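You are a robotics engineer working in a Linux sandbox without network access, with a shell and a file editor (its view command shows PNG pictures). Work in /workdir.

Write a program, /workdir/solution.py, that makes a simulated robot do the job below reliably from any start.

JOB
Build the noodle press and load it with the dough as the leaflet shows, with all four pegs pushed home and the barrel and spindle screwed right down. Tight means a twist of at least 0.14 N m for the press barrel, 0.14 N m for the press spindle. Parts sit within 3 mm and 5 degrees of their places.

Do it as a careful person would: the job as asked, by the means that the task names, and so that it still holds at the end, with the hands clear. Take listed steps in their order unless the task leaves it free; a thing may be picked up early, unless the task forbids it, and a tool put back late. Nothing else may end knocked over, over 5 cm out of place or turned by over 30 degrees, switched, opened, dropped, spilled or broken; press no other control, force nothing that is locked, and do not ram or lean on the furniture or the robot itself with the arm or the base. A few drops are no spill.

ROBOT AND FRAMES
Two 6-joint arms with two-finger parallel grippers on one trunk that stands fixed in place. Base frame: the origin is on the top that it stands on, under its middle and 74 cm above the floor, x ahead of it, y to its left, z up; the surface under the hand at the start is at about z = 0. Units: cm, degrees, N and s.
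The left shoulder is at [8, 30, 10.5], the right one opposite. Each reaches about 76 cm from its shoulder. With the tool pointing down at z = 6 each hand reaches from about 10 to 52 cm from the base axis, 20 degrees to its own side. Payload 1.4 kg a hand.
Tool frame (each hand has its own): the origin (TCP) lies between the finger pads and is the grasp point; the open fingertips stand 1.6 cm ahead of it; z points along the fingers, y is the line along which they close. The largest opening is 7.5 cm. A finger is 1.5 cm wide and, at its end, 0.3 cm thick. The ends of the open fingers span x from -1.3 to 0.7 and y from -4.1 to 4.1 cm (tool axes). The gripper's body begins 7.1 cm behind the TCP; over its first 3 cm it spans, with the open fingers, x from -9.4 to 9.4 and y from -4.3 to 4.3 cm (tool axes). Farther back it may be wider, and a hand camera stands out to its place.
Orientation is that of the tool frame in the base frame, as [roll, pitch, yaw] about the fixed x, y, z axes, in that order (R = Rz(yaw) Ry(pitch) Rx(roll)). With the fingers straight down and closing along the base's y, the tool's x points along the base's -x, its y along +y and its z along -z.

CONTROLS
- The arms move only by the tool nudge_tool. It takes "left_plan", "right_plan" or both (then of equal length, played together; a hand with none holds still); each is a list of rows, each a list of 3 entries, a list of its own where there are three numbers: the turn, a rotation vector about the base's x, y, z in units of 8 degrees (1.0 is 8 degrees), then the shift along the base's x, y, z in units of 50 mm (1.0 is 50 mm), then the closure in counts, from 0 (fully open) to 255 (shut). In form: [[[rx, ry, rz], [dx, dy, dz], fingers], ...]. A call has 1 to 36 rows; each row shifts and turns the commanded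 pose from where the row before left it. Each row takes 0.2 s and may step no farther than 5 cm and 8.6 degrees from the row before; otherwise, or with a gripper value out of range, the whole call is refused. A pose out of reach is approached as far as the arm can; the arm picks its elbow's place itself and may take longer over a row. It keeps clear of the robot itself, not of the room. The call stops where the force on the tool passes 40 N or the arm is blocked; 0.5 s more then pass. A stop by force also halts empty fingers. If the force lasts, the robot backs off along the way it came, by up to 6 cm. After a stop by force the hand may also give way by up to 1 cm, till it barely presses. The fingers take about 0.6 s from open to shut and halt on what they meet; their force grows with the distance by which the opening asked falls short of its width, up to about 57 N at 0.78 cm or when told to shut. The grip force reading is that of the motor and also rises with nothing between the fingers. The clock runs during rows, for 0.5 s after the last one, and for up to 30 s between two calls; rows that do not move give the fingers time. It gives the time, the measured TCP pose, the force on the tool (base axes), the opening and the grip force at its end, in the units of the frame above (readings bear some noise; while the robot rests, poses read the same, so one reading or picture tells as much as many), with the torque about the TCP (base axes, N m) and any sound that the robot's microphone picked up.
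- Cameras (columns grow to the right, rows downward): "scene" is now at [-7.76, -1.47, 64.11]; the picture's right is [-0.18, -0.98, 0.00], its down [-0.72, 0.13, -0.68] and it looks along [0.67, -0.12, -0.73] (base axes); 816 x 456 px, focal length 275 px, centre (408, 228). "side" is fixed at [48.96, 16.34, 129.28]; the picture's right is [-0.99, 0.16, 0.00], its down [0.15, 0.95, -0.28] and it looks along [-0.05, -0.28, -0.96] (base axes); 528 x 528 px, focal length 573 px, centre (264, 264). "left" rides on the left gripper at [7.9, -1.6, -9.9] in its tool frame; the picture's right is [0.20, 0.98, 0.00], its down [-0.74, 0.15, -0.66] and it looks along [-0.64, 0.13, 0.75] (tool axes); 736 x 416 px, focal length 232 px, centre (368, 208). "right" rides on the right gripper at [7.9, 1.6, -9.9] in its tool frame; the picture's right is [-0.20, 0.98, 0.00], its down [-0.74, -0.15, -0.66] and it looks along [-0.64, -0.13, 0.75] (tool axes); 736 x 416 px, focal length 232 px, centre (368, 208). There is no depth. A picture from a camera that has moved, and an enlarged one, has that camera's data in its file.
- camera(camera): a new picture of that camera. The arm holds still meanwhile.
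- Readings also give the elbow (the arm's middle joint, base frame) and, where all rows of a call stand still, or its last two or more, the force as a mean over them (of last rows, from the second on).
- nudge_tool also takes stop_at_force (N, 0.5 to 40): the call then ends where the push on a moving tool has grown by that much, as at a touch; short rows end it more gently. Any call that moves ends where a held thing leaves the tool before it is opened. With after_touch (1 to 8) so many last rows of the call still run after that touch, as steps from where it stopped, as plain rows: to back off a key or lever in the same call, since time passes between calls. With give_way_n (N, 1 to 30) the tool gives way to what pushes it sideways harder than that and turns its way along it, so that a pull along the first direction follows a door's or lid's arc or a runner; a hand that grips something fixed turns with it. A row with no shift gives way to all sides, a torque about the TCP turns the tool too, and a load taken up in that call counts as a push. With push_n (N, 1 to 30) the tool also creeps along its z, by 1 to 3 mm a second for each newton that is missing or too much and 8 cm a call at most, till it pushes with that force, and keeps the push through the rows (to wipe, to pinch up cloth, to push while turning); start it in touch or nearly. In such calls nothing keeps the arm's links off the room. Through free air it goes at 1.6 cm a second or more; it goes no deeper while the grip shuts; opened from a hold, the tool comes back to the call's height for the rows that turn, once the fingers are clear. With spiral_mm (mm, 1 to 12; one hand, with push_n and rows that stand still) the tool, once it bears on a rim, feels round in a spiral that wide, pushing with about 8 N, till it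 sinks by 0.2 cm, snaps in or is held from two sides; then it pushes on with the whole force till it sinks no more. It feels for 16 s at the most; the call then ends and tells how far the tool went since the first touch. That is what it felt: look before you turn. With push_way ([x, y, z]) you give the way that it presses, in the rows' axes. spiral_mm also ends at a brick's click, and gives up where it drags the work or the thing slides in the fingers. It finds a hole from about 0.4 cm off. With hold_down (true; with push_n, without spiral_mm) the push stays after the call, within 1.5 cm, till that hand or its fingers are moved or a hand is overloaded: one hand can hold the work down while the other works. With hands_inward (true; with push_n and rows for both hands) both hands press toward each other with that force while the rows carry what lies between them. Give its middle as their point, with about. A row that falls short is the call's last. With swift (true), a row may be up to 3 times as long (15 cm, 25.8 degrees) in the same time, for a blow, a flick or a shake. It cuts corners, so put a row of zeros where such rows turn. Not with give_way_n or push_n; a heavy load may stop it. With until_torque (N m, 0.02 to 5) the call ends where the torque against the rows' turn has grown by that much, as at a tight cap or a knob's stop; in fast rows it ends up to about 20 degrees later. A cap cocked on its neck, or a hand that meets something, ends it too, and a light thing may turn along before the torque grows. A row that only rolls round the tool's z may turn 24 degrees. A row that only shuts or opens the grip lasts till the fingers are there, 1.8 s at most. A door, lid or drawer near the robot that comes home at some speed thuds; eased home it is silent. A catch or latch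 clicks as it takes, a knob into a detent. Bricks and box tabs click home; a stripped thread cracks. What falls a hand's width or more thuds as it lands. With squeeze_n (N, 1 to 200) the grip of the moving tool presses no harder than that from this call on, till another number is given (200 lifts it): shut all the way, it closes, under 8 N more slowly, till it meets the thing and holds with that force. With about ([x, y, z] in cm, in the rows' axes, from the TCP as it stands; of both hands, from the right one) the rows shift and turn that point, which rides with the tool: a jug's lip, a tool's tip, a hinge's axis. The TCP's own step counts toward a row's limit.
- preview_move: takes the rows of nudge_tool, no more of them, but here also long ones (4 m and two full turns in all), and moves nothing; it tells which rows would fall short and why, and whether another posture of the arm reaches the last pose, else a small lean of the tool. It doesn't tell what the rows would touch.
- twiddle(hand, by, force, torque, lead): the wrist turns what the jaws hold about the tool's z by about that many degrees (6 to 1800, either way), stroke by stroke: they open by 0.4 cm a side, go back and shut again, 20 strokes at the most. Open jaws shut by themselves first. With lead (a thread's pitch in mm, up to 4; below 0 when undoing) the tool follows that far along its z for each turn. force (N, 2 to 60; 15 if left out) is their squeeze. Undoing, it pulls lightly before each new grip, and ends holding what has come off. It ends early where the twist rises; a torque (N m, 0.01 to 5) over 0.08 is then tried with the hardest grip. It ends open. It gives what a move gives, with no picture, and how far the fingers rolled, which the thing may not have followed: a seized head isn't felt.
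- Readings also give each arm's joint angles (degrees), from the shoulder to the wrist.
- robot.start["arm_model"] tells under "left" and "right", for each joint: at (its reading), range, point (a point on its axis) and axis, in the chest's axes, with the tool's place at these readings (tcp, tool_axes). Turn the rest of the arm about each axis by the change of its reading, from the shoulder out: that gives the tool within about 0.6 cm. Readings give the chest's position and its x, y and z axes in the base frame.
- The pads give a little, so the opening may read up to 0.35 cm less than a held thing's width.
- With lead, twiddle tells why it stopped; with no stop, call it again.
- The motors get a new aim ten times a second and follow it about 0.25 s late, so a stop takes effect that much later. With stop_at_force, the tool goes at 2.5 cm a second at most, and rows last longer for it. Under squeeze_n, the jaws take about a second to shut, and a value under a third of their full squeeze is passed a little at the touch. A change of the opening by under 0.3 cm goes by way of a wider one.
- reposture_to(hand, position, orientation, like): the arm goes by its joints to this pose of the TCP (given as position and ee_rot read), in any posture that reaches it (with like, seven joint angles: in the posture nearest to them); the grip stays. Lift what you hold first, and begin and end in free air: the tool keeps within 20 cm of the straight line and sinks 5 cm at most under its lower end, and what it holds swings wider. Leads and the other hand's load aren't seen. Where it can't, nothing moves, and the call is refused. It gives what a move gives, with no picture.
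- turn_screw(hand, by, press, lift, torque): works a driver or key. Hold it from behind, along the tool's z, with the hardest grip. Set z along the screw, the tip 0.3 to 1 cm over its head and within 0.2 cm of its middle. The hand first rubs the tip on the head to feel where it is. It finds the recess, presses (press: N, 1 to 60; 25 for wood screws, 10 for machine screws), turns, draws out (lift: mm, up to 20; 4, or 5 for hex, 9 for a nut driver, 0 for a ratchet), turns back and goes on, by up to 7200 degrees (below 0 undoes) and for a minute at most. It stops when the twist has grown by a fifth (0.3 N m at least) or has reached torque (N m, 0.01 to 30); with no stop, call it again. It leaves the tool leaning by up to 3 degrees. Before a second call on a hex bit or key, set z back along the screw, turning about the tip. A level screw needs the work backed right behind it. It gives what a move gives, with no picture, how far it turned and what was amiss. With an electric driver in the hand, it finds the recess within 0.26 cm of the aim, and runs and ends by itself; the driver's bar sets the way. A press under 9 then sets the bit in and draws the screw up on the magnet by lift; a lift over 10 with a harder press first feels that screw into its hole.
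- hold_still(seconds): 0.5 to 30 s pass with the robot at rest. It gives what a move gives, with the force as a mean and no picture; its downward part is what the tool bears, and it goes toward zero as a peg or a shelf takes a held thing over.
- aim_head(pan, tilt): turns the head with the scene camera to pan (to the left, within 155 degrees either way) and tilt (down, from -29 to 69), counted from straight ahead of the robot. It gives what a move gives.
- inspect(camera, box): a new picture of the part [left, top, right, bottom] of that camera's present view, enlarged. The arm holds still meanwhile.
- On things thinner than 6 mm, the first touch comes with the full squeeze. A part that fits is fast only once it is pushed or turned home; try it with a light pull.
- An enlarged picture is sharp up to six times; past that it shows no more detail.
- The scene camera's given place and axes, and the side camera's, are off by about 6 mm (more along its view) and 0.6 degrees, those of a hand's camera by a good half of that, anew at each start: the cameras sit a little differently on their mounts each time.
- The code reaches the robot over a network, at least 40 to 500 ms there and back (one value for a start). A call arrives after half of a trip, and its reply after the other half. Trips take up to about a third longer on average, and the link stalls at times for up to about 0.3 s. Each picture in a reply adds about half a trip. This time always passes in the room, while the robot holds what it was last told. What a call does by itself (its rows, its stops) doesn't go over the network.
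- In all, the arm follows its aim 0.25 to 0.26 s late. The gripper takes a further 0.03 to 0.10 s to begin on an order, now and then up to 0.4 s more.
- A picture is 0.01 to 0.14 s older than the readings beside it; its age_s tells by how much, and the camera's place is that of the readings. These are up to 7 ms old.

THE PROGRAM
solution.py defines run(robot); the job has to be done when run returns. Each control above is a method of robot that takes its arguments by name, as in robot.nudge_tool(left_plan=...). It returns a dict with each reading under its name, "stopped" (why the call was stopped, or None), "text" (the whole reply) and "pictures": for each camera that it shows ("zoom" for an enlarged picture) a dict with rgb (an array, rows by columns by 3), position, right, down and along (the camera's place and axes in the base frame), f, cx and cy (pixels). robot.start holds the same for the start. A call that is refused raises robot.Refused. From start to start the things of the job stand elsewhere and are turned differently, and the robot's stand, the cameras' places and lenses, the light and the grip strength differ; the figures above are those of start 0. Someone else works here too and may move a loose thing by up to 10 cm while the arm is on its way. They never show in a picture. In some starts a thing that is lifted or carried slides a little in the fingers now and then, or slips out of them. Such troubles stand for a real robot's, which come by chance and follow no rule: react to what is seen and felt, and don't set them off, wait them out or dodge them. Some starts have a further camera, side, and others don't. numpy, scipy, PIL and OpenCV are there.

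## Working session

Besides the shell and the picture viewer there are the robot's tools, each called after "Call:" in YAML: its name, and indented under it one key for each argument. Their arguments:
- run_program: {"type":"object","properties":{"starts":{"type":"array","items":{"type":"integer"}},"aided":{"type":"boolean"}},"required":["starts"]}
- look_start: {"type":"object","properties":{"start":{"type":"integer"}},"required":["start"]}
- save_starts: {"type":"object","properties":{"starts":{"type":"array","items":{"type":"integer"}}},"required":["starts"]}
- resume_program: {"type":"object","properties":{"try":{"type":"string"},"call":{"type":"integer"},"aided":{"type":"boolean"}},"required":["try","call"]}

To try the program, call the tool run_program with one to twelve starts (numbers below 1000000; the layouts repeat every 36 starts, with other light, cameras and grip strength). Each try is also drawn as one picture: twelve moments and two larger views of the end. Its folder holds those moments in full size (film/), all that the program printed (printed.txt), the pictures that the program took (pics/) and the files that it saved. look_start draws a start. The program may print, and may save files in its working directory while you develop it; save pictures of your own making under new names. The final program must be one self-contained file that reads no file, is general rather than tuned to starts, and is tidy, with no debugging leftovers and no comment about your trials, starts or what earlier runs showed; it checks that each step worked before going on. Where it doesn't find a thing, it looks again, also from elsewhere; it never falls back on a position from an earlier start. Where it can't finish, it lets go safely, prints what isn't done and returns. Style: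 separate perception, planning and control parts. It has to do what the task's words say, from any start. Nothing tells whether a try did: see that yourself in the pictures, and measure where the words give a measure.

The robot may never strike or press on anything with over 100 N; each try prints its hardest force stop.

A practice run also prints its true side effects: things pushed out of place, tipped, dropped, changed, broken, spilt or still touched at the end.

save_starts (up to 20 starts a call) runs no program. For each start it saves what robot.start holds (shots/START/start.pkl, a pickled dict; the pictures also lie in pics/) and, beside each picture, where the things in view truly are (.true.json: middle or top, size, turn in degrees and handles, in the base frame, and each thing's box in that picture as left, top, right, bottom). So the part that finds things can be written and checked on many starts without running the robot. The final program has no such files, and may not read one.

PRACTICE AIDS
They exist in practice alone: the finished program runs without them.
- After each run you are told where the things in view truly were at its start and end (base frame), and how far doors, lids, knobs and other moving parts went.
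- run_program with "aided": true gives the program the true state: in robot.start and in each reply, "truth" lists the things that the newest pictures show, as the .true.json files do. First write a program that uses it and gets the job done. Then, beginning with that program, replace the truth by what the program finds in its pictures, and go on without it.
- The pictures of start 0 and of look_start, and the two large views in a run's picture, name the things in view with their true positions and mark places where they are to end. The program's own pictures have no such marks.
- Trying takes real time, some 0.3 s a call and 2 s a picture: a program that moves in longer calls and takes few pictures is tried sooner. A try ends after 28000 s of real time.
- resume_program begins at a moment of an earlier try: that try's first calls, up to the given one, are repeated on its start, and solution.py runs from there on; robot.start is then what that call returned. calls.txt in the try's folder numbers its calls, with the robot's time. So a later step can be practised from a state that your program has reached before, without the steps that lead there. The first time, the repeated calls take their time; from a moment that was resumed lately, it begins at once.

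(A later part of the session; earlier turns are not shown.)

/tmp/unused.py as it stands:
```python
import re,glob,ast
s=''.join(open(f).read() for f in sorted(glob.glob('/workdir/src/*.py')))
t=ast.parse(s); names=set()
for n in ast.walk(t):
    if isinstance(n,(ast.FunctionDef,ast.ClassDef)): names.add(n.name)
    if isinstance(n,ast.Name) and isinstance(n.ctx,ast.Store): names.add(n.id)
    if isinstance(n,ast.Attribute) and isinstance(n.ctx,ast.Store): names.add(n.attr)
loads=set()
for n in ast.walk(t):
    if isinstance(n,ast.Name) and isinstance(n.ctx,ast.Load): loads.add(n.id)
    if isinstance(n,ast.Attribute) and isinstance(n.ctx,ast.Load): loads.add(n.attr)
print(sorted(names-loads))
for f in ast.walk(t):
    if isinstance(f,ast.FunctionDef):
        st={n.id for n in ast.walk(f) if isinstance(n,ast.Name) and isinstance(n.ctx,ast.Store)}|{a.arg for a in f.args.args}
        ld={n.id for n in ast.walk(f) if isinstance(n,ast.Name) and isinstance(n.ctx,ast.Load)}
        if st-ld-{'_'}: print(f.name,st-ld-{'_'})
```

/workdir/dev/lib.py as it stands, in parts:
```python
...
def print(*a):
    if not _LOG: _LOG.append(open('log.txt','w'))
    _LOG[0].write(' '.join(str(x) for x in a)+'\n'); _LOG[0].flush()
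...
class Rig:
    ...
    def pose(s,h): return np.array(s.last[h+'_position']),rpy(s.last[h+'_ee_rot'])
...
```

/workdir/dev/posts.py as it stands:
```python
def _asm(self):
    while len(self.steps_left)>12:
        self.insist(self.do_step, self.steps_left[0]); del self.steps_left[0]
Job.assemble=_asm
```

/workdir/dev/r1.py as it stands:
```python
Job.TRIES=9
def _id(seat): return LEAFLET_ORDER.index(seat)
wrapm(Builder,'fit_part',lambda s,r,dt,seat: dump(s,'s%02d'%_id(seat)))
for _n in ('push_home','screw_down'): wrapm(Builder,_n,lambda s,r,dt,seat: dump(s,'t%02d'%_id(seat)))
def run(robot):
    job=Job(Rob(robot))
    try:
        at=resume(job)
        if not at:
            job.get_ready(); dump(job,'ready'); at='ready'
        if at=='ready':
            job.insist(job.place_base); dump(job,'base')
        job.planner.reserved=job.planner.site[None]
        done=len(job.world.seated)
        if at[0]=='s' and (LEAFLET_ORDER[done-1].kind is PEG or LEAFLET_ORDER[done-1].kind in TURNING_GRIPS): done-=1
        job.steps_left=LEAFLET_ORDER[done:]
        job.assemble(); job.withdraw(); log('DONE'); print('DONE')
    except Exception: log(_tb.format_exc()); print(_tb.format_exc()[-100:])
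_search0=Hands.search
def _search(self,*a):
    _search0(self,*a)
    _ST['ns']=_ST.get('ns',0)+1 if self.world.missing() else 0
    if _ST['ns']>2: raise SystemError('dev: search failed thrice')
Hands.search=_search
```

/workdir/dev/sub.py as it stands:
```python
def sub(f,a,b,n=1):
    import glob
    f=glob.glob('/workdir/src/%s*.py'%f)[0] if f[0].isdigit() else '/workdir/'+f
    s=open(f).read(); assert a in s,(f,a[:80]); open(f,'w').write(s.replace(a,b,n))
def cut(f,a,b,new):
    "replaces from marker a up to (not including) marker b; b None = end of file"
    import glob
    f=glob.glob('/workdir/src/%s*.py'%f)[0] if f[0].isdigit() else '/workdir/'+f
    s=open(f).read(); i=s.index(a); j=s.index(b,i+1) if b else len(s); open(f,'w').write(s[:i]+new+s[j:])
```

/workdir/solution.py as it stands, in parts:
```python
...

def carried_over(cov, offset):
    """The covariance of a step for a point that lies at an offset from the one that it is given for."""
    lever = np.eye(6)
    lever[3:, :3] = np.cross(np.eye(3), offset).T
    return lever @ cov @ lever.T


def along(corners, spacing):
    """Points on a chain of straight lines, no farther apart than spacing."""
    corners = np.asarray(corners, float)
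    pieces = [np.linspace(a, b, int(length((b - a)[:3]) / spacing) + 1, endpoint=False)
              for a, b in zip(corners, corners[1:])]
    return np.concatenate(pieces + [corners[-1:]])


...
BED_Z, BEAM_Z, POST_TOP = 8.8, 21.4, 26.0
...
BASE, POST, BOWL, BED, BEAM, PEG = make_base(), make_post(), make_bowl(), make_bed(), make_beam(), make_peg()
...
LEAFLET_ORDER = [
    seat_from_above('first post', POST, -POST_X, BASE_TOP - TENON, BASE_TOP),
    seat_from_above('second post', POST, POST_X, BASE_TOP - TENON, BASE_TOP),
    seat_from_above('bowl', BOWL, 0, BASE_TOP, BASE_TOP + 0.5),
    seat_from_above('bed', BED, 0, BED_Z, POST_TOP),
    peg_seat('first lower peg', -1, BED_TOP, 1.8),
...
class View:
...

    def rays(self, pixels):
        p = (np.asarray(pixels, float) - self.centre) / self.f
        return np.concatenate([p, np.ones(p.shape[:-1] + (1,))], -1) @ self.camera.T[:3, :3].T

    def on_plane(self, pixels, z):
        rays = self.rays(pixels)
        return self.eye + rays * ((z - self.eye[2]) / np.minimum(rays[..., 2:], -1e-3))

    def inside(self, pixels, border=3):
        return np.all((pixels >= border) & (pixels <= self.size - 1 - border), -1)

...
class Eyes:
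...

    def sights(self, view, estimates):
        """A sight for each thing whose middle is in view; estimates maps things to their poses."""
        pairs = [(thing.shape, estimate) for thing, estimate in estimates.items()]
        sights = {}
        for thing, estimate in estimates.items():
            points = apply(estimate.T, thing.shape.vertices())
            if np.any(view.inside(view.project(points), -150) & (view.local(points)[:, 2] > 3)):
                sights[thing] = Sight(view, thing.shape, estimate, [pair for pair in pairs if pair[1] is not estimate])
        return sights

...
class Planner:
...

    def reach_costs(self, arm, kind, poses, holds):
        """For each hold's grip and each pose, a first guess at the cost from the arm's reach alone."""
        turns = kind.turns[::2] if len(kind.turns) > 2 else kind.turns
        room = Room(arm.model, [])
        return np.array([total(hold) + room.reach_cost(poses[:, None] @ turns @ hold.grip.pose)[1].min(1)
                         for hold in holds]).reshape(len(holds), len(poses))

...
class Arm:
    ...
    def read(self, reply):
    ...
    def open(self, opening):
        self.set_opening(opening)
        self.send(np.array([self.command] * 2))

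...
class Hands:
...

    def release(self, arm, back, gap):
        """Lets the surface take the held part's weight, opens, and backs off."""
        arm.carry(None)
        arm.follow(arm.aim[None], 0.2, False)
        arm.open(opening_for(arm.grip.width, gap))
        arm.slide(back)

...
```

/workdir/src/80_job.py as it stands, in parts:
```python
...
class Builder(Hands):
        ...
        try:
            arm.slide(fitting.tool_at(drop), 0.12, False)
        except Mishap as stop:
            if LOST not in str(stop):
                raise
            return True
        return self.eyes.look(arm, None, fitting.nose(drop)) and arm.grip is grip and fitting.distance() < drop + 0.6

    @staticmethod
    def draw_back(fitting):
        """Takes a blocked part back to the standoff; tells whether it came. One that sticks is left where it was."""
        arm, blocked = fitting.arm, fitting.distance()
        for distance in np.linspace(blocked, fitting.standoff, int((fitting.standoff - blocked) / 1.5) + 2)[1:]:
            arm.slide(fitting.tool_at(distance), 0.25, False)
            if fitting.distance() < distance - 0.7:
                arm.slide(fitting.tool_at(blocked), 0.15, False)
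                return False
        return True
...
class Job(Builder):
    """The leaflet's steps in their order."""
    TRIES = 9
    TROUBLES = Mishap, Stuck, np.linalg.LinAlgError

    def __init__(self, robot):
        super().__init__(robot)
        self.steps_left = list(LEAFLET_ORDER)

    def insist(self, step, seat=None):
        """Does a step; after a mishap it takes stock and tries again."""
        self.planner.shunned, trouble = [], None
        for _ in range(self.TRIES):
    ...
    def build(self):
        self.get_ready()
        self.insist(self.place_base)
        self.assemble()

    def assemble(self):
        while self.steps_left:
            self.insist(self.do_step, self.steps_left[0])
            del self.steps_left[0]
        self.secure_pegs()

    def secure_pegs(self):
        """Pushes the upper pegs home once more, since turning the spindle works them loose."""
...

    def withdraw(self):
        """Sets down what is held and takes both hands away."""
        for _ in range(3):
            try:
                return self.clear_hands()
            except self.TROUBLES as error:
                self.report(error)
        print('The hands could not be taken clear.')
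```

```bash
cd /workdir; cat > /tmp/e7.py <<'EOF'
exec(open('/workdir/dev/sub.py').read())
cut('10','def carried_over','def along','')
cut('30','    def on_plane','    def inside','')
cut('30','    def rays','    def inside','')
sub('40','    def sights(self, view, estimates):','    @staticmethod\n    def sights(view, estimates):')
sub('54','    def reach_costs(self, arm,','    @staticmethod\n    def reach_costs(arm,')
sub('70','    def release(self, arm,','    @staticmethod\n    def release(arm,')
cut('80','        self.secure_pegs()\n','    def withdraw','\n')
sub('80','''    """The leaflet's steps in their order."""
    TRIES = 9
    TROUBLES = Mishap, Stuck, np.linalg.LinAlgError
''','''    """The leaflet's steps in their order; turning the spindle works the upper pegs loose, so they come up again."""
    STEPS = LEAFLET_ORDER + [seat for seat in LEAFLET_ORDER if seat.kind is PEG and seat.pose[2, 3] > BEAM_Z]
    TRIES = 9
    TROUBLES = Mishap, Stuck, ValueError      # the last is raised by a fit or a plan that has no solution
''')
sub('80',"self.steps_left = list(LEAFLET_ORDER)","self.steps_left = list(self.STEPS)")
cut('90','def run',None,'''def run(robot):
    job = Job(robot)
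    try:
        job.build()
        print('The press is built and loaded.')
    except Exception as trouble:      # whatever has ended the job, the hands still have to let go
        print('Giving up: %s.' % trouble)
        print('Not done: %s.' % ', '.join(dict.fromkeys(seat.name for seat in job.steps_left)))
    job.withdraw()
''')
sub('dev/r1.py','job.steps_left=LEAFLET_ORDER[done:]','job.steps_left=Job.STEPS[done:]')
sub('dev/posts.py','>12','>14')
EOF
python /tmp/e7.py; python /tmp/unused.py; grep -n "rays(" src/*.py; tail -32 src/80_job.py; cat src/*.py > solution.py; python -c "
import importlib.util,time
t=time.time(); exec(open('solution.py').read()); print(time.time()-t,[s.name for s in Job.STEPS][-4:])"; awk 'length>120' solution.py; python -m pyflakes solution.py 2>&1 | head; grep -n "#" solution.py | grep -v "# ====" | cut -c1-170
```

```text
['_', 'run']
src/28_world.py:106:    def trays(self):
src/28_world.py:130:        for tray in self.trays():
src/32_finder.py:159:    def find_trays(self):
src/40_eyes.py:84:        finder.find_trays()
src/54_planner.py:63:        base, trays = self.world.one(BASE), self.world.trays()
src/54_planner.py:149:        world.things = self.world.trays() + [Thing(BASE, site)]
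src/80_job.py:433:            if len(self.world.trays()) == 2:
        self.fold_arms()
        for pan, tilt in ((0, 55), (8, 48), (-8, 62)):
            self.robot.aim_head(pan=pan, tilt=tilt)
            spots = self.eyes.map_table()
            if len(self.world.trays()) == 2:
                return spots
        raise Stuck('the trays are not found')

    def get_ready(self):
        spots = self.survey_table()
        self.insist(self.calibrate_arms)
        self.insist(lambda: self.search(*spots))
        self.insist(self.planner.choose_site)

    def build(self):
        self.get_ready()
        self.insist(self.place_base)
        self.assemble()

    def assemble(self):
        while self.steps_left:
            self.insist(self.do_step, self.steps_left[0])
            del self.steps_left[0]

    def withdraw(self):
        """Sets down what is held and takes both hands away."""
        for _ in range(3):
            try:
                return self.clear_hands()
            except self.TROUBLES as error:
                self.report(error)
        print('The hands could not be taken clear.')
0.570594310760498 ['second upper peg', 'spindle', 'first upper peg', 'second upper peg']
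python3.13: No module named pyflakes
17:# Geometry
152:# Models: shapes
164:        self.corners = []          # vertices of each convex solid
165:        self.planes = []           # its faces as rows (normal, offset)
169:        self.cones = []            # (frame, r0, z0, r1, z1, spacing): their outlines depend on the view
357:# Models: the hand and the arm
361:FINGER_FRONT = [(0.65, 1.55, 0.3), (0.6, -1.2, 0.8), (0.6, -5.2, 2.45), (0.6, -6.2, 2.5)]    # x, z, thickness
398:PALM_BALLS = np.concatenate([      # x, y, z, radius
402:LINK_BALLS = {      # by the joint that carries them
406:CAMERA_PLACE = np.array([7.9, 1.6, -9.9])      # on the right hand; the left one is its mirror image
497:# Models: the parts of the press, where they go, and what else is on the table
500:# With a blind grip the hand camera can't see the part go into its seat.
525:LEANS = (-28, -18, 0, 20, 36, 46)      # how far the tool can lean when its fingertips are at the table
527:# A spot at which a part that has fallen over can be taken, and the axis along which the fingers shut there;
528:# a round spot has none.
550:        self.steady = 0.85 * np.arctan2(foot, self.core[:, 2].mean()) / RAD      # from this tilt it rights itself
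684:# The open hand round a peg's head and its post, above the shaft; the hand shuts to push the peg home.
736:RACK = shift([(-4.5, 11, 0.6), (4.5, 11, 0.6)])      # where the posts stand in the frame tray's block
737:SOCKET = np.array([7.5, 11, TRAY_FLOOR])             # where the spindle may stand in the other tray's block
864:# The table's corners, and the room that the leaning leaflet takes, in the frame of the fittings tray.
882:        self.seated = {}      # for each seat that is taken, its part's pose in the base's frame
883:        self.doubts = []      # small things that weren't there when a hand came for them
975:# Perception: fitting the models to the edges in pictures
981:    FINE = 16      # steps of a smoothed picture in one grey level
989:        self.covers = list(covers)     # (shape, pose, margin) of what may stand in the way
990:        self.riders = list(riders)     # the same for what rides with the camera, in its frame
1072:    CONTRAST = 9.0      # a step of so many grey levels counts as half an edge
1076:        self.others = others           # (shape, estimate) of fitted things that may hide this one
1253:# Perception: finding things
1256:# Mean and spread of log(red / green), log(green / blue) and log(green), against the grey of the table.
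1264:SHADED_COLOURS = dict(COLOURS, white=((0.02, 0.05, 0.0), (0.1, 0.2, 0.8)))      # the table passes for this white
1455:# Perception: where the arms truly are
1529:# Perception: looking with the robot's cameras
1558:    SEEN, HELD = 0.45, 0.3      # how well a view has to bear out a thing on the table, and one in the hand
1559:    NEAR = 30.0      # a hand's camera finds things up to so far away
1563:        self.scene = None      # the scene camera; the head stays where it is, so its pose is learnt once
1680:        if held.kind.give:      # its squashed outline says little about its distance
1867:# Planning: free room and ways through it
1874:FOLDED = np.array([-20.0, 78, 72, 90, 0])      # the outer five joints of an arm that is drawn in and up
1924:    CRUISING = np.array([2.5, 8.0])      # gap to things and height above the table on the way
2037:JOINT_SCALE = np.array([0.7, 0.7, 0.6, 0.35, 0.35, 0.2])      # about how many cm a degree moves the hand
2087:# Planning: how to hold a part, and where to put it
2090:# A hold: the tool's pose on the part, the part's pose, and where the empty hand comes from or leaves to.
2094:HOVER = 2.2         # the base is carried so high
2095:STANDOFF = 1.2      # a part waits so far from the press before it goes in
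2162:ASKEW = np.array(list(itertools.product((0, -15, 15, -28, 28), (0, -10, 10))))      # degrees of turn and of lean
2191:# A move: an arm takes a part by a hold; put is where it sets it down for a new grip, if it has to.
2193:# A turning: each stroke begins with the grip at this heading on the press and turns clockwise by span.
2218:    REGRIP = 3.5      # what it costs to put a part down and take it anew
2223:        self.reserved = None      # poses of the base that no part may be set down near
2224:        self.shunned = []         # poses of a tool at which something has gone wrong in this step
2548:# Control: one arm
2551:LOST = 'left the tool'      # the robot's words for a held thing that has slipped
2560:        self.suspect = suspect      # a thing that isn't where it was thought to be
2565:    ROW = np.array([3.8, 6.5, 12.0])      # cm, degrees of the tool and degrees of a joint in a row at full pace
2566:    GIVE = np.array([0.72, 0.72, 0.72, 5.7, 5.7, 5.7])      # degrees that a joint gives for each N m
2567:    DRIFT = 0.3      # the share of a long move's miss that is put down to the commanded pose, which isn't told
2575:        self.aim = self.q                   # the posture last asked for
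2576:        self.sense = np.zeros(6)            # the way that each joint last turned
2580:        self.held = None                    # a thing whose pose is given in the tool's frame
2582:        self.taken = self.gripped = None    # the held thing's pose and the opening when it last came to rest
2632:            if LOST in (stopped or '') and not self.held and patience:      # it is known, or no part was carried
2760:# Control: taking, carrying and setting down
2915:        if kind is BASE:      # its ring is so low that the fingertips have to rest on the board
2970:# Control: building the press
3054:    SNUG, TIGHT = 0.18, 0.2      # N m: where a stroke stops, and what counts as tight for all the reading's error
3055:    PEG_HOME = 3.25              # a peg's head and its post together are no wider than this
3056:    AIMS = 0, -0.5, 0.35, -0.85, 0.6      # cm beyond a narrow seat, try after try; a blocked part skids outward
3308:            if seat.kind is PEG:      # seen end-on it hardly shows its lean, but it lies on a board
3353:    TROUBLES = Mishap, Stuck, ValueError      # the last is raised by a fit or a plan that has no solution
3434:    except Exception as trouble:      # whatever has ended the job, the hands still have to let go
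```

```bash
cd /workdir && cat src/*.py | diff - solution.py && wc -l solution.py && python -c "import solution" && echo ok
```

```text
3437 solution.py
ok
```

Call:
run_program:
  starts: [26,27,28,29,30,31,32,33,34,35]

```text
start 26: the program ran to its end; ended at 1430 s after 768 calls; force stops 0; side effects: none; picture: runs/057_start26/film.png
truly, at the start (base frame, cm): press base middle [13.8, 13.0, 1.6], turned 2.0 degrees; press post middle [51.2, 50.5, 13.3], turned -102.0 degrees; press post middle [49.4, 41.7, 13.3], turned -102.0 degrees; steel bowl middle [54.5, 16.3, 2.2], turned 127.0 degrees; press bed middle [41.0, 48.0, 1.8], turned -102.0 degrees; noodle die middle [41.7, 1.9, 0.8], turned 52.0 degrees; rice dough middle [33.4, -28.3, 1.9], turned -53.0 degrees; press plunger middle [43.0, -19.2, 2.9], turned 160.0 degrees; press beam middle [32.2, 49.8, 1.5], turned -102.0 degrees; press peg middle [24.4, -13.9, 1.4], turned -134.0 degrees; press peg middle [24.9, -27.7, 1.4], turned -98.0 degrees; press peg middle [6.7, -15.9, 0.9], turned 143.0 degrees; press peg middle [17.1, -23.9, 0.9], turned 110.0 degrees; press barrel middle [35.7, -17.5, 3.6], turned -90.0 degrees; press spindle middle [43.7, -31.3, 3.9], turned -97.0 degrees; fittings tray middle [37.2, -17.5, 1.6], turned -90.0 degrees
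truly, at the end (base frame, cm): press base middle [36.2, 10.1, 1.6], turned -78.0 degrees; press post middle [37.8, 2.3, 13.4], turned -78.0 degrees; press post middle [34.5, 18.0, 13.4], turned -79.0 degrees; steel bowl middle [36.2, 10.1, 5.0], turned 54.0 degrees; press bed middle [36.2, 10.1, 10.1], turned -78.0 degrees; noodle die middle [36.2, 10.1, 11.6], turned 111.0 degrees; rice dough middle [35.9, 10.2, 13.7], turned 23.0 degrees; press plunger middle [36.1, 10.1, 17.5], turned 130.0 degrees; press beam middle [36.2, 10.1, 22.4], turned 102.0 degrees; press peg middle [34.5, 18.0, 11.5], turned -79.0 degrees; press peg middle [37.8, 2.2, 11.5], turned 103.0 degrees; press peg middle [37.8, 2.3, 24.3], turned 102.0 degrees; press peg middle [34.5, 18.0, 24.3], turned -78.0 degrees; press barrel middle [36.2, 10.1, 13.7], turned 4.0 degrees; press spindle middle [36.2, 10.1, 24.2], turned -79.0 degrees; frame tray middle [39.6, 48.3, 1.4], turned -102.0 degrees
The press is built and loaded.

start 27: the program ran to its end; ended at 1302 s after 741 calls; force stops 0; side effects: none; picture: runs/057_start27/film.png
truly, at the start (base frame, cm): press base middle [33.0, 21.9, 1.6], turned -172.0 degrees; press post middle [53.6, 65.2, 13.3], turned -86.0 degrees; press post middle [54.3, 56.2, 13.3], turned -86.0 degrees; steel bowl middle [46.7, -7.0, 2.7], turned -90.0 degrees; press bed middle [44.4, 59.9, 1.8], turned -86.0 degrees; noodle die middle [40.8, -34.1, 0.8], turned 101.0 degrees; rice dough middle [38.8, -27.3, 1.4], turned -15.0 degrees; press plunger middle [15.3, -0.7, 2.4], turned 126.0 degrees; press beam middle [26.4, 37.4, 1.0], turned -8.0 degrees; press peg middle [24.4, -11.4, 1.4], turned -168.0 degrees; press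 peg middle [28.7, -18.7, 1.4], turned 90.0 degrees; press peg middle [12.5, -9.6, 0.9], turned -87.0 degrees; press peg middle [23.6, -17.0, 1.4], turned -54.0 degrees; press barrel middle [35.7, -12.5, 3.6], turned -90.0 degrees; press spindle middle [48.7, -29.3, 3.9], turned 168.0 degrees; fittings tray middle [37.2, -12.5, 1.6], turned -90.0 degrees
truly, at the end (base frame, cm): press base middle [35.4, 13.5, 1.6], turned 107.0 degrees; press post middle [37.8, 5.8, 13.4], turned -73.0 degrees; press post middle [33.1, 21.1, 13.4], turned -73.0 degrees; steel bowl middle [35.3, 13.5, 5.0], turned -95.0 degrees; press bed middle [35.5, 13.4, 10.1], turned -73.0 degrees; noodle die middle [35.6, 13.4, 11.6], turned 93.0 degrees; rice dough middle [35.5, 13.4, 14.0], turned -84.0 degrees; press plunger middle [35.6, 13.4, 18.2], turned -105.0 degrees; press beam middle [26.4, 37.4, 1.0], turned -8.0 degrees; press peg middle [24.4, -11.4, 1.4], turned -168.0 degrees; press peg middle [37.9, 5.7, 11.5], turned 107.0 degrees; press peg middle [33.1, 21.1, 11.5], turned -73.0 degrees; press peg middle [23.6, -17.0, 1.4], turned -54.0 degrees; press barrel middle [35.5, 13.4, 13.7], turned -10.0 degrees; press spindle middle [48.7, -29.3, 3.9], turned 168.0 degrees; red napkin middle [23.2, -60.8, 1.7], its own corners [[16.4, -52.9, 0.1], [16.1, -68.2, 0.1], [29.9, -65.7, 0.1], [28.1, -51.9, 0.3]], 28% lying open
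Taking stock: the plunger is not where it was.
Taking stock: the plunger does not sit right.
Taking stock: the plunger does not sit right.
Taking stock: the plunger does not sit right.
Taking stock: the plunger does not sit right.
Taking stock: the plunger does not sit right.
Taking stock: the plunger does not sit right.
Taking stock: the plunger does not sit right.
Taking stock: the plunger does not sit right.
Giving up: the plunger does not sit right.
Not done: plunger, beam, first upper peg, second upper peg, spindle.

start 28: the program ran to its end; ended at 1595 s after 867 calls; force stops 0; side effects: none; picture: runs/057_start28/film.png
truly, at the start (base frame, cm): press base middle [31.2, 14.2, 1.6], turned -43.0 degrees; press post middle [49.1, 48.8, 13.3], turned -102.0 degrees; press post middle [47.3, 40.0, 13.3], turned -102.0 degrees; steel bowl middle [46.7, -12.0, 2.7], turned -90.0 degrees; press bed middle [38.9, 46.3, 1.8], turned -102.0 degrees; noodle die middle [11.0, -2.6, 0.8], turned 3.0 degrees; rice dough middle [33.5, -25.4, 1.9], turned -32.0 degrees; press plunger middle [36.8, -18.5, 2.9], turned 120.0 degrees; press beam middle [26.3, 48.8, 1.5], turned 87.0 degrees; press peg middle [28.7, -17.8, 1.4], turned -90.0 degrees; press peg middle [24.9, -26.4, 1.4], turned 71.0 degrees; press peg middle [13.1, -10.3, 0.9], turned 23.0 degrees; press peg middle [5.8, -16.2, 0.9], turned 118.0 degrees; press barrel middle [37.3, -11.0, 3.6], turned -95.0 degrees; press spindle middle [48.3, -22.1, 4.4], turned -19.0 degrees; fittings tray middle [37.2, -17.5, 1.6], turned -90.0 degrees
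truly, at the end (base frame, cm): press base middle [32.6, 10.8, 1.6], turned -75.0 degrees; press post middle [34.6, 3.0, 13.4], turned -75.0 degrees; press post middle [30.6, 18.6, 13.4], turned -76.0 degrees; steel bowl middle [32.5, 10.9, 5.0], turned -16.0 degrees; press bed middle [32.6, 10.8, 10.1], turned -76.0 degrees; noodle die middle [32.7, 10.8, 11.6], turned -127.0 degrees; rice dough middle [32.5, 10.7, 13.7], turned 41.0 degrees; press plunger middle [32.7, 10.8, 17.5], turned -174.0 degrees; press beam middle [32.6, 10.8, 22.4], turned -76.0 degrees; press peg middle [30.7, 18.6, 11.5], turned -76.0 degrees; press peg middle [34.6, 3.0, 11.5], turned 106.0 degrees; press peg middle [34.6, 3.0, 24.3], turned 105.0 degrees; press peg middle [30.5, 18.6, 24.3], turned -76.0 degrees; press barrel middle [32.6, 10.8, 13.7], turned -157.0 degrees; press spindle middle [32.6, 10.8, 24.2], turned 103.0 degrees; frame tray middle [37.4, 46.7, 1.4], turned -102.0 degrees
Taking stock: the bowl is not as it was.
Taking stock: stopped in row 14 (left hand): the held thing left the tool; the commanded pose is now the measured one.
Taking stock: the fingers shut to 2.9 cm on the dough.
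Taking stock: the fingers shut to 0.0 cm on the peg.
Taking stock: the peg is not where it was.
Taking stock: the arm fell short of a pose.
Taking stock: the arm fell short of a pose.
The press is built and loaded.

start 29: the program ran to its end; ended at 1580 s after 701 calls; force stops 0; side effects: none; picture: runs/057_start29/film.png
truly, at the start (base frame, cm): press base middle [53.1, 20.7, 1.6], turned 46.0 degrees; press post middle [50.7, 57.0, 13.3], turned -96.0 degrees; press post middle [49.7, 48.1, 13.3], turned -96.0 degrees; steel bowl middle [26.3, -34.9, 2.2], turned 50.0 degrees; press bed middle [40.7, 53.5, 1.8], turned -96.0 degrees; noodle die middle [27.0, 18.1, 0.8], turned -133.0 degrees; rice dough middle [33.9, -19.7, 1.9], turned -103.0 degrees; press plunger middle [35.3, -0.2, 2.4], turned -166.0 degrees; press beam middle [31.8, 54.4, 1.5], turned -96.0 degrees; press peg middle [28.1, -10.6, 1.4], turned 112.0 degrees; press peg middle [28.7, -23.7, 1.4], turned 90.0 degrees; press peg middle [24.4, -16.7, 1.4], turned -117.0 degrees; press peg middle [23.7, -23.7, 1.4], turned 90.0 degrees; press barrel middle [43.2, -13.3, 3.6], turned 42.0 degrees; press spindle middle [47.6, -32.1, 3.9], turned -127.0 degrees; fittings tray middle [37.2, -17.5, 1.6], turned -90.0 degrees
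truly, at the end (base frame, cm): press base middle [33.7, 10.3, 1.6], turned 102.0 degrees; press post middle [32.0, 18.1, 13.4], turned -78.0 degrees; press post middle [35.4, 2.4, 13.4], turned -78.0 degrees; steel bowl middle [33.7, 10.2, 5.0], turned -178.0 degrees; press bed middle [33.7, 10.3, 10.1], turned -78.0 degrees; noodle die middle [33.7, 10.3, 11.6], turned -147.0 degrees; rice dough middle [33.6, 10.2, 13.7], turned -157.0 degrees; press plunger middle [33.7, 10.3, 17.5], turned -95.0 degrees; press beam middle [33.7, 10.3, 22.4], turned 102.0 degrees; press peg middle [35.3, 2.4, 11.5], turned 102.0 degrees; press peg middle [32.1, 18.2, 11.5], turned -78.0 degrees; press peg middle [32.1, 18.1, 24.3], turned -78.0 degrees; press peg middle [35.4, 2.4, 24.3], turned 102.0 degrees; press barrel middle [33.7, 10.3, 13.7], turned 68.0 degrees; press spindle middle [33.7, 10.3, 24.2], turned -75.0 degrees; frame tray middle [39.3, 53.7, 1.4], turned -96.0 degrees
The press is built and loaded.

start 30: the program ran to its end; ended at 1489 s after 771 calls; force stops 0; side effects: none; picture: runs/057_start30/film.png
truly, at the start (base frame, cm): press base middle [26.8, -3.7, 1.6], turned -26.0 degrees; press post middle [48.6, 34.4, 13.3], turned -98.0 degrees; press post middle [47.3, 25.5, 13.3], turned -98.0 degrees; steel bowl middle [46.7, -32.0, 2.7], turned -90.0 degrees; press bed middle [38.6, 31.3, 1.8], turned -98.0 degrees; noodle die middle [45.4, -9.9, 0.8], turned -100.0 degrees; rice dough middle [43.2, -55.2, 1.4], turned -98.0 degrees; press plunger middle [51.1, -1.8, 2.4], turned 98.0 degrees; press beam middle [29.7, 32.6, 1.5], turned -98.0 degrees; press peg middle [25.4, -43.1, 1.4], turned -120.0 degrees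; press peg middle [29.3, -59.9, 0.9], turned -18.0 degrees; press peg middle [23.1, -36.4, 1.4], turned -63.0 degrees; press peg middle [12.3, -46.9, 0.9], turned 172.0 degrees; press barrel middle [33.2, -39.3, 3.6], turned 77.0 degrees; press spindle middle [42.5, -46.9, 4.4], turned 1.0 degrees; fittings tray middle [37.2, -37.5, 1.6], turned -90.0 degrees
truly, at the end (base frame, cm): press base middle [33.0, -0.7, 1.6], turned -90.0 degrees; press post middle [33.0, -8.7, 13.4], turned -90.0 degrees; press post middle [33.1, 7.3, 13.4], turned -91.0 degrees; steel bowl middle [33.0, -0.7, 5.0], turned -14.0 degrees; press bed middle [33.1, -0.7, 10.1], turned -91.0 degrees; noodle die middle [33.0, -0.7, 11.6], turned -166.0 degrees; rice dough middle [32.8, -0.6, 13.7], turned -95.0 degrees; press plunger middle [33.0, -0.8, 17.5], turned 174.0 degrees; press beam middle [33.1, -0.7, 22.4], turned 89.0 degrees; press peg middle [33.2, 7.4, 11.5], turned -91.0 degrees; press peg middle [32.9, -8.8, 11.5], turned 89.0 degrees; press peg middle [33.2, 7.3, 24.3], turned -90.0 degrees; press peg middle [33.0, -8.7, 24.3], turned 90.0 degrees; press barrel middle [33.1, -0.7, 13.7], turned 152.0 degrees; press spindle middle [33.1, -0.7, 24.2], turned 88.0 degrees; fittings tray middle [37.2, -37.5, 1.6], turned -90.0 degrees
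Taking stock: stopped in row 11 (right hand): the held thing left the tool; the commanded pose is now the measured one.
Taking stock: stopped in row 6 (right hand): the held thing left the tool; the commanded pose is now the measured one.
The press is built and loaded.

start 31: the program ran to its end; ended at 1891 s after 936 calls; force stops 0; side effects: none; picture: runs/057_start31/film.png
truly, at the start (base frame, cm): press base middle [25.8, 21.6, 1.6], turned 86.0 degrees; press post middle [43.8, 53.6, 13.3], turned -101.0 degrees; press post middle [42.1, 44.8, 13.3], turned -101.0 degrees; steel bowl middle [40.4, -4.9, 2.7], turned 4.0 degrees; press bed middle [33.7, 51.0, 1.8], turned -101.0 degrees; noodle die middle [28.0, -30.5, 0.8], turned -88.0 degrees; rice dough middle [33.1, -22.7, 1.9], turned -75.0 degrees; press plunger middle [13.3, 14.8, 2.4], turned -83.0 degrees; press beam middle [24.8, 52.7, 1.5], turned -101.0 degrees; press peg middle [22.1, -9.5, 1.4], turned 75.0 degrees; press peg middle [26.5, -21.4, 1.4], turned -115.0 degrees; press peg middle [18.9, -15.4, 1.4], turned 167.0 degrees; press peg middle [2.1, -11.5, 0.9], turned -178.0 degrees; press barrel middle [30.1, -9.4, 3.6], turned -61.0 degrees; press spindle middle [38.6, -30.6, 3.9], turned 143.0 degrees; fittings tray middle [32.2, -12.5, 1.6], turned -90.0 degrees
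truly, at the end (base frame, cm): press base middle [35.1, 15.3, 1.6], turned 109.0 degrees; press post middle [32.5, 22.9, 13.4], turned -71.0 degrees; press post middle [37.7, 7.8, 13.4], turned -71.0 degrees; steel bowl middle [35.0, 15.3, 5.0], turned 16.0 degrees; press bed middle [35.1, 15.4, 10.1], turned -71.0 degrees; noodle die middle [35.2, 15.4, 11.5], turned -117.0 degrees; rice dough middle [35.1, 15.4, 14.0], turned -46.0 degrees; press plunger middle [35.0, 15.3, 18.1], turned 72.0 degrees; press beam middle [35.1, 15.4, 22.6], turned 109.0 degrees; press peg middle [37.7, 7.7, 11.5], turned 109.0 degrees; press peg middle [37.7, 7.8, 24.5], turned 109.0 degrees; press peg middle [32.5, 23.0, 11.5], turned -71.0 degrees; press peg middle [32.5, 23.0, 24.5], turned -71.0 degrees; press barrel middle [35.1, 15.4, 13.7], turned 17.0 degrees; press spindle middle [35.1, 15.4, 24.4], turned 111.0 degrees; frame tray middle [32.2, 51.3, 1.4], turned -101.0 degrees
Taking stock: the plunger does not sit right.
Taking stock: the plunger does not sit right.
Taking stock: the plunger does not sit right.
Taking stock: the plunger does not sit right.
The press is built and loaded.

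start 32: the program ran to its end; ended at 1376 s after 696 calls; force stops 0; side effects: none; picture: runs/057_start32/film.png
truly, at the start (base frame, cm): press base middle [31.2, -6.0, 1.6], turned -35.0 degrees; press post middle [52.5, 35.3, 13.3], turned -98.0 degrees; press post middle [51.2, 26.4, 13.3], turned -98.0 degrees; steel bowl middle [46.5, -33.4, 2.7], turned -87.0 degrees; press bed middle [42.4, 32.2, 1.8], turned -98.0 degrees; noodle die middle [49.6, -4.4, 0.8], turned -177.0 degrees; rice dough middle [34.8, -54.1, 1.4], turned 139.0 degrees; press plunger middle [41.5, -46.2, 2.9], turned -125.0 degrees; press beam middle [33.5, 33.6, 1.5], turned -98.0 degrees; press peg middle [29.2, -35.1, 1.4], turned -44.0 degrees; press peg middle [28.0, -47.7, 1.4], turned 131.0 degrees; press peg middle [12.2, -35.5, 0.9], turned -99.0 degrees; press peg middle [16.7, -49.1, 0.9], turned -72.0 degrees; press barrel middle [35.7, -37.5, 3.6], turned -90.0 degrees; press spindle middle [48.4, -56.0, 3.9], turned -49.0 degrees; frame tray middle [40.9, 32.5, 1.4], turned -98.0 degrees
truly, at the end (base frame, cm): press base middle [34.2, -1.1, 1.6], turned -101.0 degrees; press post middle [32.7, -8.9, 13.4], turned -101.0 degrees; press post middle [35.7, 6.8, 13.4], turned -101.0 degrees; steel bowl middle [34.1, -1.1, 5.0], turned -7.0 degrees; press bed middle [34.3, -1.1, 10.1], turned -101.0 degrees; noodle die middle [34.2, -1.0, 11.6], turned 100.0 degrees; rice dough middle [34.3, -1.0, 14.0], turned -87.0 degrees; press plunger middle [34.3, -1.1, 18.2], turned -130.0 degrees; press beam middle [33.5, 33.6, 1.5], turned -98.0 degrees; press peg middle [32.8, -9.0, 11.5], turned 80.0 degrees; press peg middle [28.0, -47.7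, 1.4], turned 131.0 degrees; press peg middle [12.2, -35.5, 0.9], turned -99.0 degrees; press peg middle [35.8, 6.8, 11.5], turned -101.0 degrees; press barrel middle [34.3, -1.1, 13.7], turned -29.0 degrees; press spindle middle [48.4, -56.0, 3.9], turned -49.0 degrees; fittings tray middle [37.2, -37.5, 1.6], turned -90.0 degrees
Taking stock: the base is not where it was.
Taking stock: the plunger does not sit right.
Taking stock: the plunger is not as it was.
Taking stock: the plunger does not sit right.
Taking stock: the plunger does not sit right.
Taking stock: the plunger does not sit right.
Taking stock: the plunger does not sit right.
Taking stock: the plunger does not sit right.
Taking stock: the plunger does not sit right.
Taking stock: the plunger does not sit right.
Giving up: the plunger does not sit right.
Not done: plunger, beam, first upper peg, second upper peg, spindle.

start 33: the program ran to its end; ended at 1651 s after 780 calls; force stops 0; side effects: none; picture: runs/057_start33/film.png
truly, at the start (base frame, cm): press base middle [17.7, 16.1, 1.6], turned -4.0 degrees; press post middle [46.9, 43.6, 13.3], turned -95.0 degrees; press post middle [46.1, 34.6, 13.3], turned -95.0 degrees; steel bowl middle [39.3, -7.2, 2.2], turned -63.0 degrees; press bed middle [37.0, 39.9, 1.8], turned -95.0 degrees; noodle die middle [23.1, -35.1, 1.3], turned 47.0 degrees; rice dough middle [33.7, -37.4, 1.9], turned 167.0 degrees; press plunger middle [21.4, -0.9, 2.4], turned -154.0 degrees; press beam middle [28.1, 40.7, 1.5], turned -95.0 degrees; press peg middle [28.7, -27.8, 1.4], turned -90.0 degrees; press peg middle [40.8, -50.0, 0.9], turned 56.0 degrees; press peg middle [23.7, -27.8, 1.4], turned -90.0 degrees; press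 peg middle [22.7, -45.5, 0.9], turned -54.0 degrees; press barrel middle [34.2, -29.0, 3.6], turned -28.0 degrees; press spindle middle [44.3, -35.4, 4.4], turned 125.0 degrees; fittings tray middle [37.2, -27.5, 1.6], turned -90.0 degrees
truly, at the end (base frame, cm): press base middle [33.8, 0.7, 1.6], turned -100.0 degrees; press post middle [32.4, -7.2, 13.4], turned -100.0 degrees; press post middle [35.3, 8.6, 13.4], turned -101.0 degrees; steel bowl middle [33.8, 0.8, 5.0], turned 108.0 degrees; press bed middle [33.8, 0.7, 10.1], turned -101.0 degrees; noodle die middle [33.8, 0.7, 11.6], turned 25.0 degrees; rice dough middle [33.7, 0.8, 13.7], turned -101.0 degrees; press plunger middle [33.8, 0.8, 17.5], turned -88.0 degrees; press beam middle [33.9, 0.7, 22.4], turned 79.0 degrees; press peg middle [35.3, 8.7, 24.3], turned -101.0 degrees; press peg middle [32.4, -7.2, 11.5], turned 79.0 degrees; press peg middle [35.3, 8.7, 11.5], turned -101.0 degrees; press peg middle [32.4, -7.2, 24.3], turned 80.0 degrees; press barrel middle [33.8, 0.7, 13.7], turned -93.0 degrees; press spindle middle [33.9, 0.7, 24.2], turned -97.0 degrees; frame tray middle [35.6, 40.0, 1.4], turned -95.0 degrees
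Taking stock: the bowl is not where it was.
The press is built and loaded.

start 34: the program ran to its end; ended at 1503 s after 784 calls; force stops 0; side effects: none; picture: runs/057_start34/film.png
truly, at the start (base frame, cm): press base middle [29.3, 18.1, 1.6], turned 24.0 degrees; press post middle [46.4, 49.5, 13.3], turned -94.0 degrees; press post middle [45.8, 40.5, 13.3], turned -94.0 degrees; steel bowl middle [30.3, -13.4, 2.7], turned 169.0 degrees; press bed middle [36.7, 45.6, 1.8], turned -94.0 degrees; noodle die middle [25.4, 3.3, 0.8], turned 137.0 degrees; rice dough middle [32.5, -28.5, 1.9], turned -162.0 degrees; press plunger middle [43.2, -16.8, 2.9], turned 175.0 degrees; press beam middle [27.7, 46.2, 1.5], turned -94.0 degrees; press peg middle [23.7, -22.8, 1.4], turned -90.0 degrees; press peg middle [20.2, -41.1, 0.9], turned -143.0 degrees; press peg middle [8.2, -14.3, 0.9], turned -22.0 degrees; press peg middle [18.1, -24.7, 1.4], turned -48.0 degrees; press barrel middle [30.7, -22.5, 3.6], turned -90.0 degrees; press spindle middle [33.4, -41.7, 3.9], turned 115.0 degrees; frame tray middle [35.2, 45.7, 1.4], turned -94.0 degrees
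truly, at the end (base frame, cm): press base middle [36.2, 7.0, 1.6], turned -81.0 degrees; press post middle [35.1, 14.9, 13.4], turned -82.0 degrees; press post middle [37.4, -1.0, 13.4], turned -82.0 degrees; steel bowl middle [36.2, 7.0, 5.0], turned 121.0 degrees; press bed middle [36.2, 7.0, 10.1], turned -82.0 degrees; noodle die middle [36.3, 6.9, 11.6], turned -78.0 degrees; rice dough middle [36.3, 6.8, 13.7], turned 157.0 degrees; press plunger middle [36.1, 6.9, 17.5], turned -142.0 degrees; press beam middle [36.2, 7.0, 22.4], turned 98.0 degrees; press peg middle [35.1, 14.9, 11.5], turned -82.0 degrees; press peg middle [37.3, -1.1, 11.5], turned 99.0 degrees; press peg middle [35.1, 14.9, 24.3], turned -82.0 degrees; press peg middle [37.4, -1.0, 24.3], turned 98.0 degrees; press barrel middle [36.2, 7.0, 13.7], turned -20.0 degrees; press spindle middle [36.2, 7.0, 24.2], turned -82.0 degrees; frame tray middle [35.2, 45.7, 1.4], turned -94.0 degrees
Taking stock: stopped in row 15 (left hand): the held thing left the tool; the commanded pose is now the measured one.
The press is built and loaded.

start 35: the program ran to its end; ended at 1748 s after 763 calls; force stops 0; side effects: none; picture: runs/057_start35/film.png
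truly, at the start (base frame, cm): press base middle [55.2, 20.1, 1.6], turned 91.0 degrees; press post middle [49.5, 52.9, 13.3], turned -98.0 degrees; press post middle [48.3, 44.0, 13.3], turned -98.0 degrees; steel bowl middle [46.7, -12.0, 2.7], turned -90.0 degrees; press bed middle [39.5, 49.7, 1.8], turned -98.0 degrees; noodle die middle [36.0, -37.0, 0.8], turned -148.0 degrees; rice dough middle [34.4, -26.7, 1.9], turned 106.0 degrees; press plunger middle [27.1, 11.5, 2.4], turned -8.0 degrees; press beam middle [30.5, 50.9, 1.5], turned -98.0 degrees; press peg middle [28.8, -15.7, 1.4], turned -131.0 degrees; press peg middle [27.4, -27.0, 1.4], turned -68.0 degrees; press peg middle [11.7, -9.1, 0.9], turned -23.0 degrees; press peg middle [23.7, -23.7, 1.4], turned 90.0 degrees; press barrel middle [36.8, -19.9, 3.6], turned 105.0 degrees; press spindle middle [48.3, -38.7, 3.9], turned 96.0 degrees; fittings tray middle [37.2, -17.5, 1.6], turned -90.0 degrees
truly, at the end (base frame, cm): press base middle [33.0, 10.1, 1.6], turned 103.0 degrees; press post middle [31.2, 17.9, 13.4], turned -77.0 degrees; press post middle [34.8, 2.2, 13.4], turned -76.0 degrees; steel bowl middle [33.0, 10.0, 5.0], turned -31.0 degrees; press bed middle [33.0, 10.0, 10.1], turned -77.0 degrees; noodle die middle [33.0, 10.0, 11.6], turned -171.0 degrees; rice dough middle [33.2, 10.1, 13.7], turned 155.0 degrees; press plunger middle [33.1, 10.1, 17.5], turned 137.0 degrees; press beam middle [33.0, 10.0, 22.4], turned 103.0 degrees; press peg middle [34.9, 2.1, 11.5], turned 103.0 degrees; press peg middle [34.8, 2.2, 24.3], turned 103.0 degrees; press peg middle [31.2, 17.9, 24.3], turned -77.0 degrees; press peg middle [31.2, 17.9, 11.5], turned -77.0 degrees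; press barrel middle [33.0, 10.0, 13.7], turned 157.0 degrees; press spindle middle [33.0, 10.0, 24.2], turned 107.0 degrees; frame tray middle [38.0, 49.9, 1.4], turned -98.0 degrees
Taking stock: the dough is not where it was.
Taking stock: stopped in row 6 (left hand): the held thing left the tool; the commanded pose is now the measured one.
The press is built and loaded.
```

```bash
cd /workdir && ls runs/057_start27 runs/057_start27/film && ls runs/057_start27/pics | wc -l && grep -n "dough" src/*.py
```

```text
runs/057_start27:
calls.txt
film
film.png
pics
printed.txt
solution.py

runs/057_start27/film:
00_0s.png
01_40s.png
02_97s.png
03_161s.png
04_235s.png
05_337s.png
06_475s.png
07_661s.png
08_842s.png
09_1022s.png
10_1157s.png
11_1302s.png
510
src/10_geometry.py:1:"""Builds the noodle press of the leaflet and loads it with the dough.
src/25_parts.py:212:def make_dough():
src/25_parts.py:215:    return Kind('dough', shape, 'white', 0, grips, [], [rot_y(90)],
src/25_parts.py:267:DIE, BARREL, DOUGH, PLUNGER, SPINDLE = make_die(), make_barrel(), make_dough(), make_plunger(), make_spindle()
src/25_parts.py:324:    seat_from_above('dough', DOUGH, 0, DOUGH_Z, BARREL_TOP, BARREL_TOP - DOUGH_Z - 0.95),
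src/40_eyes.py:327:    def dough_in_barrel(self):
src/40_eyes.py:328:        """Whether the scene camera shows the dough's white top down in the barrel."""
src/80_job.py:193:    def lower_dough(self, fitting):
src/80_job.py:194:        """Lowers the dough into the barrel's mouth; tells whether it hangs straight there, or has slid on in."""
src/80_job.py:229:                entered = self.lower_dough(fitting) if seat.kind is DOUGH else self.push_in(fitting)
src/80_job.py:337:            found = place if self.eyes.dough_in_barrel() else None
```

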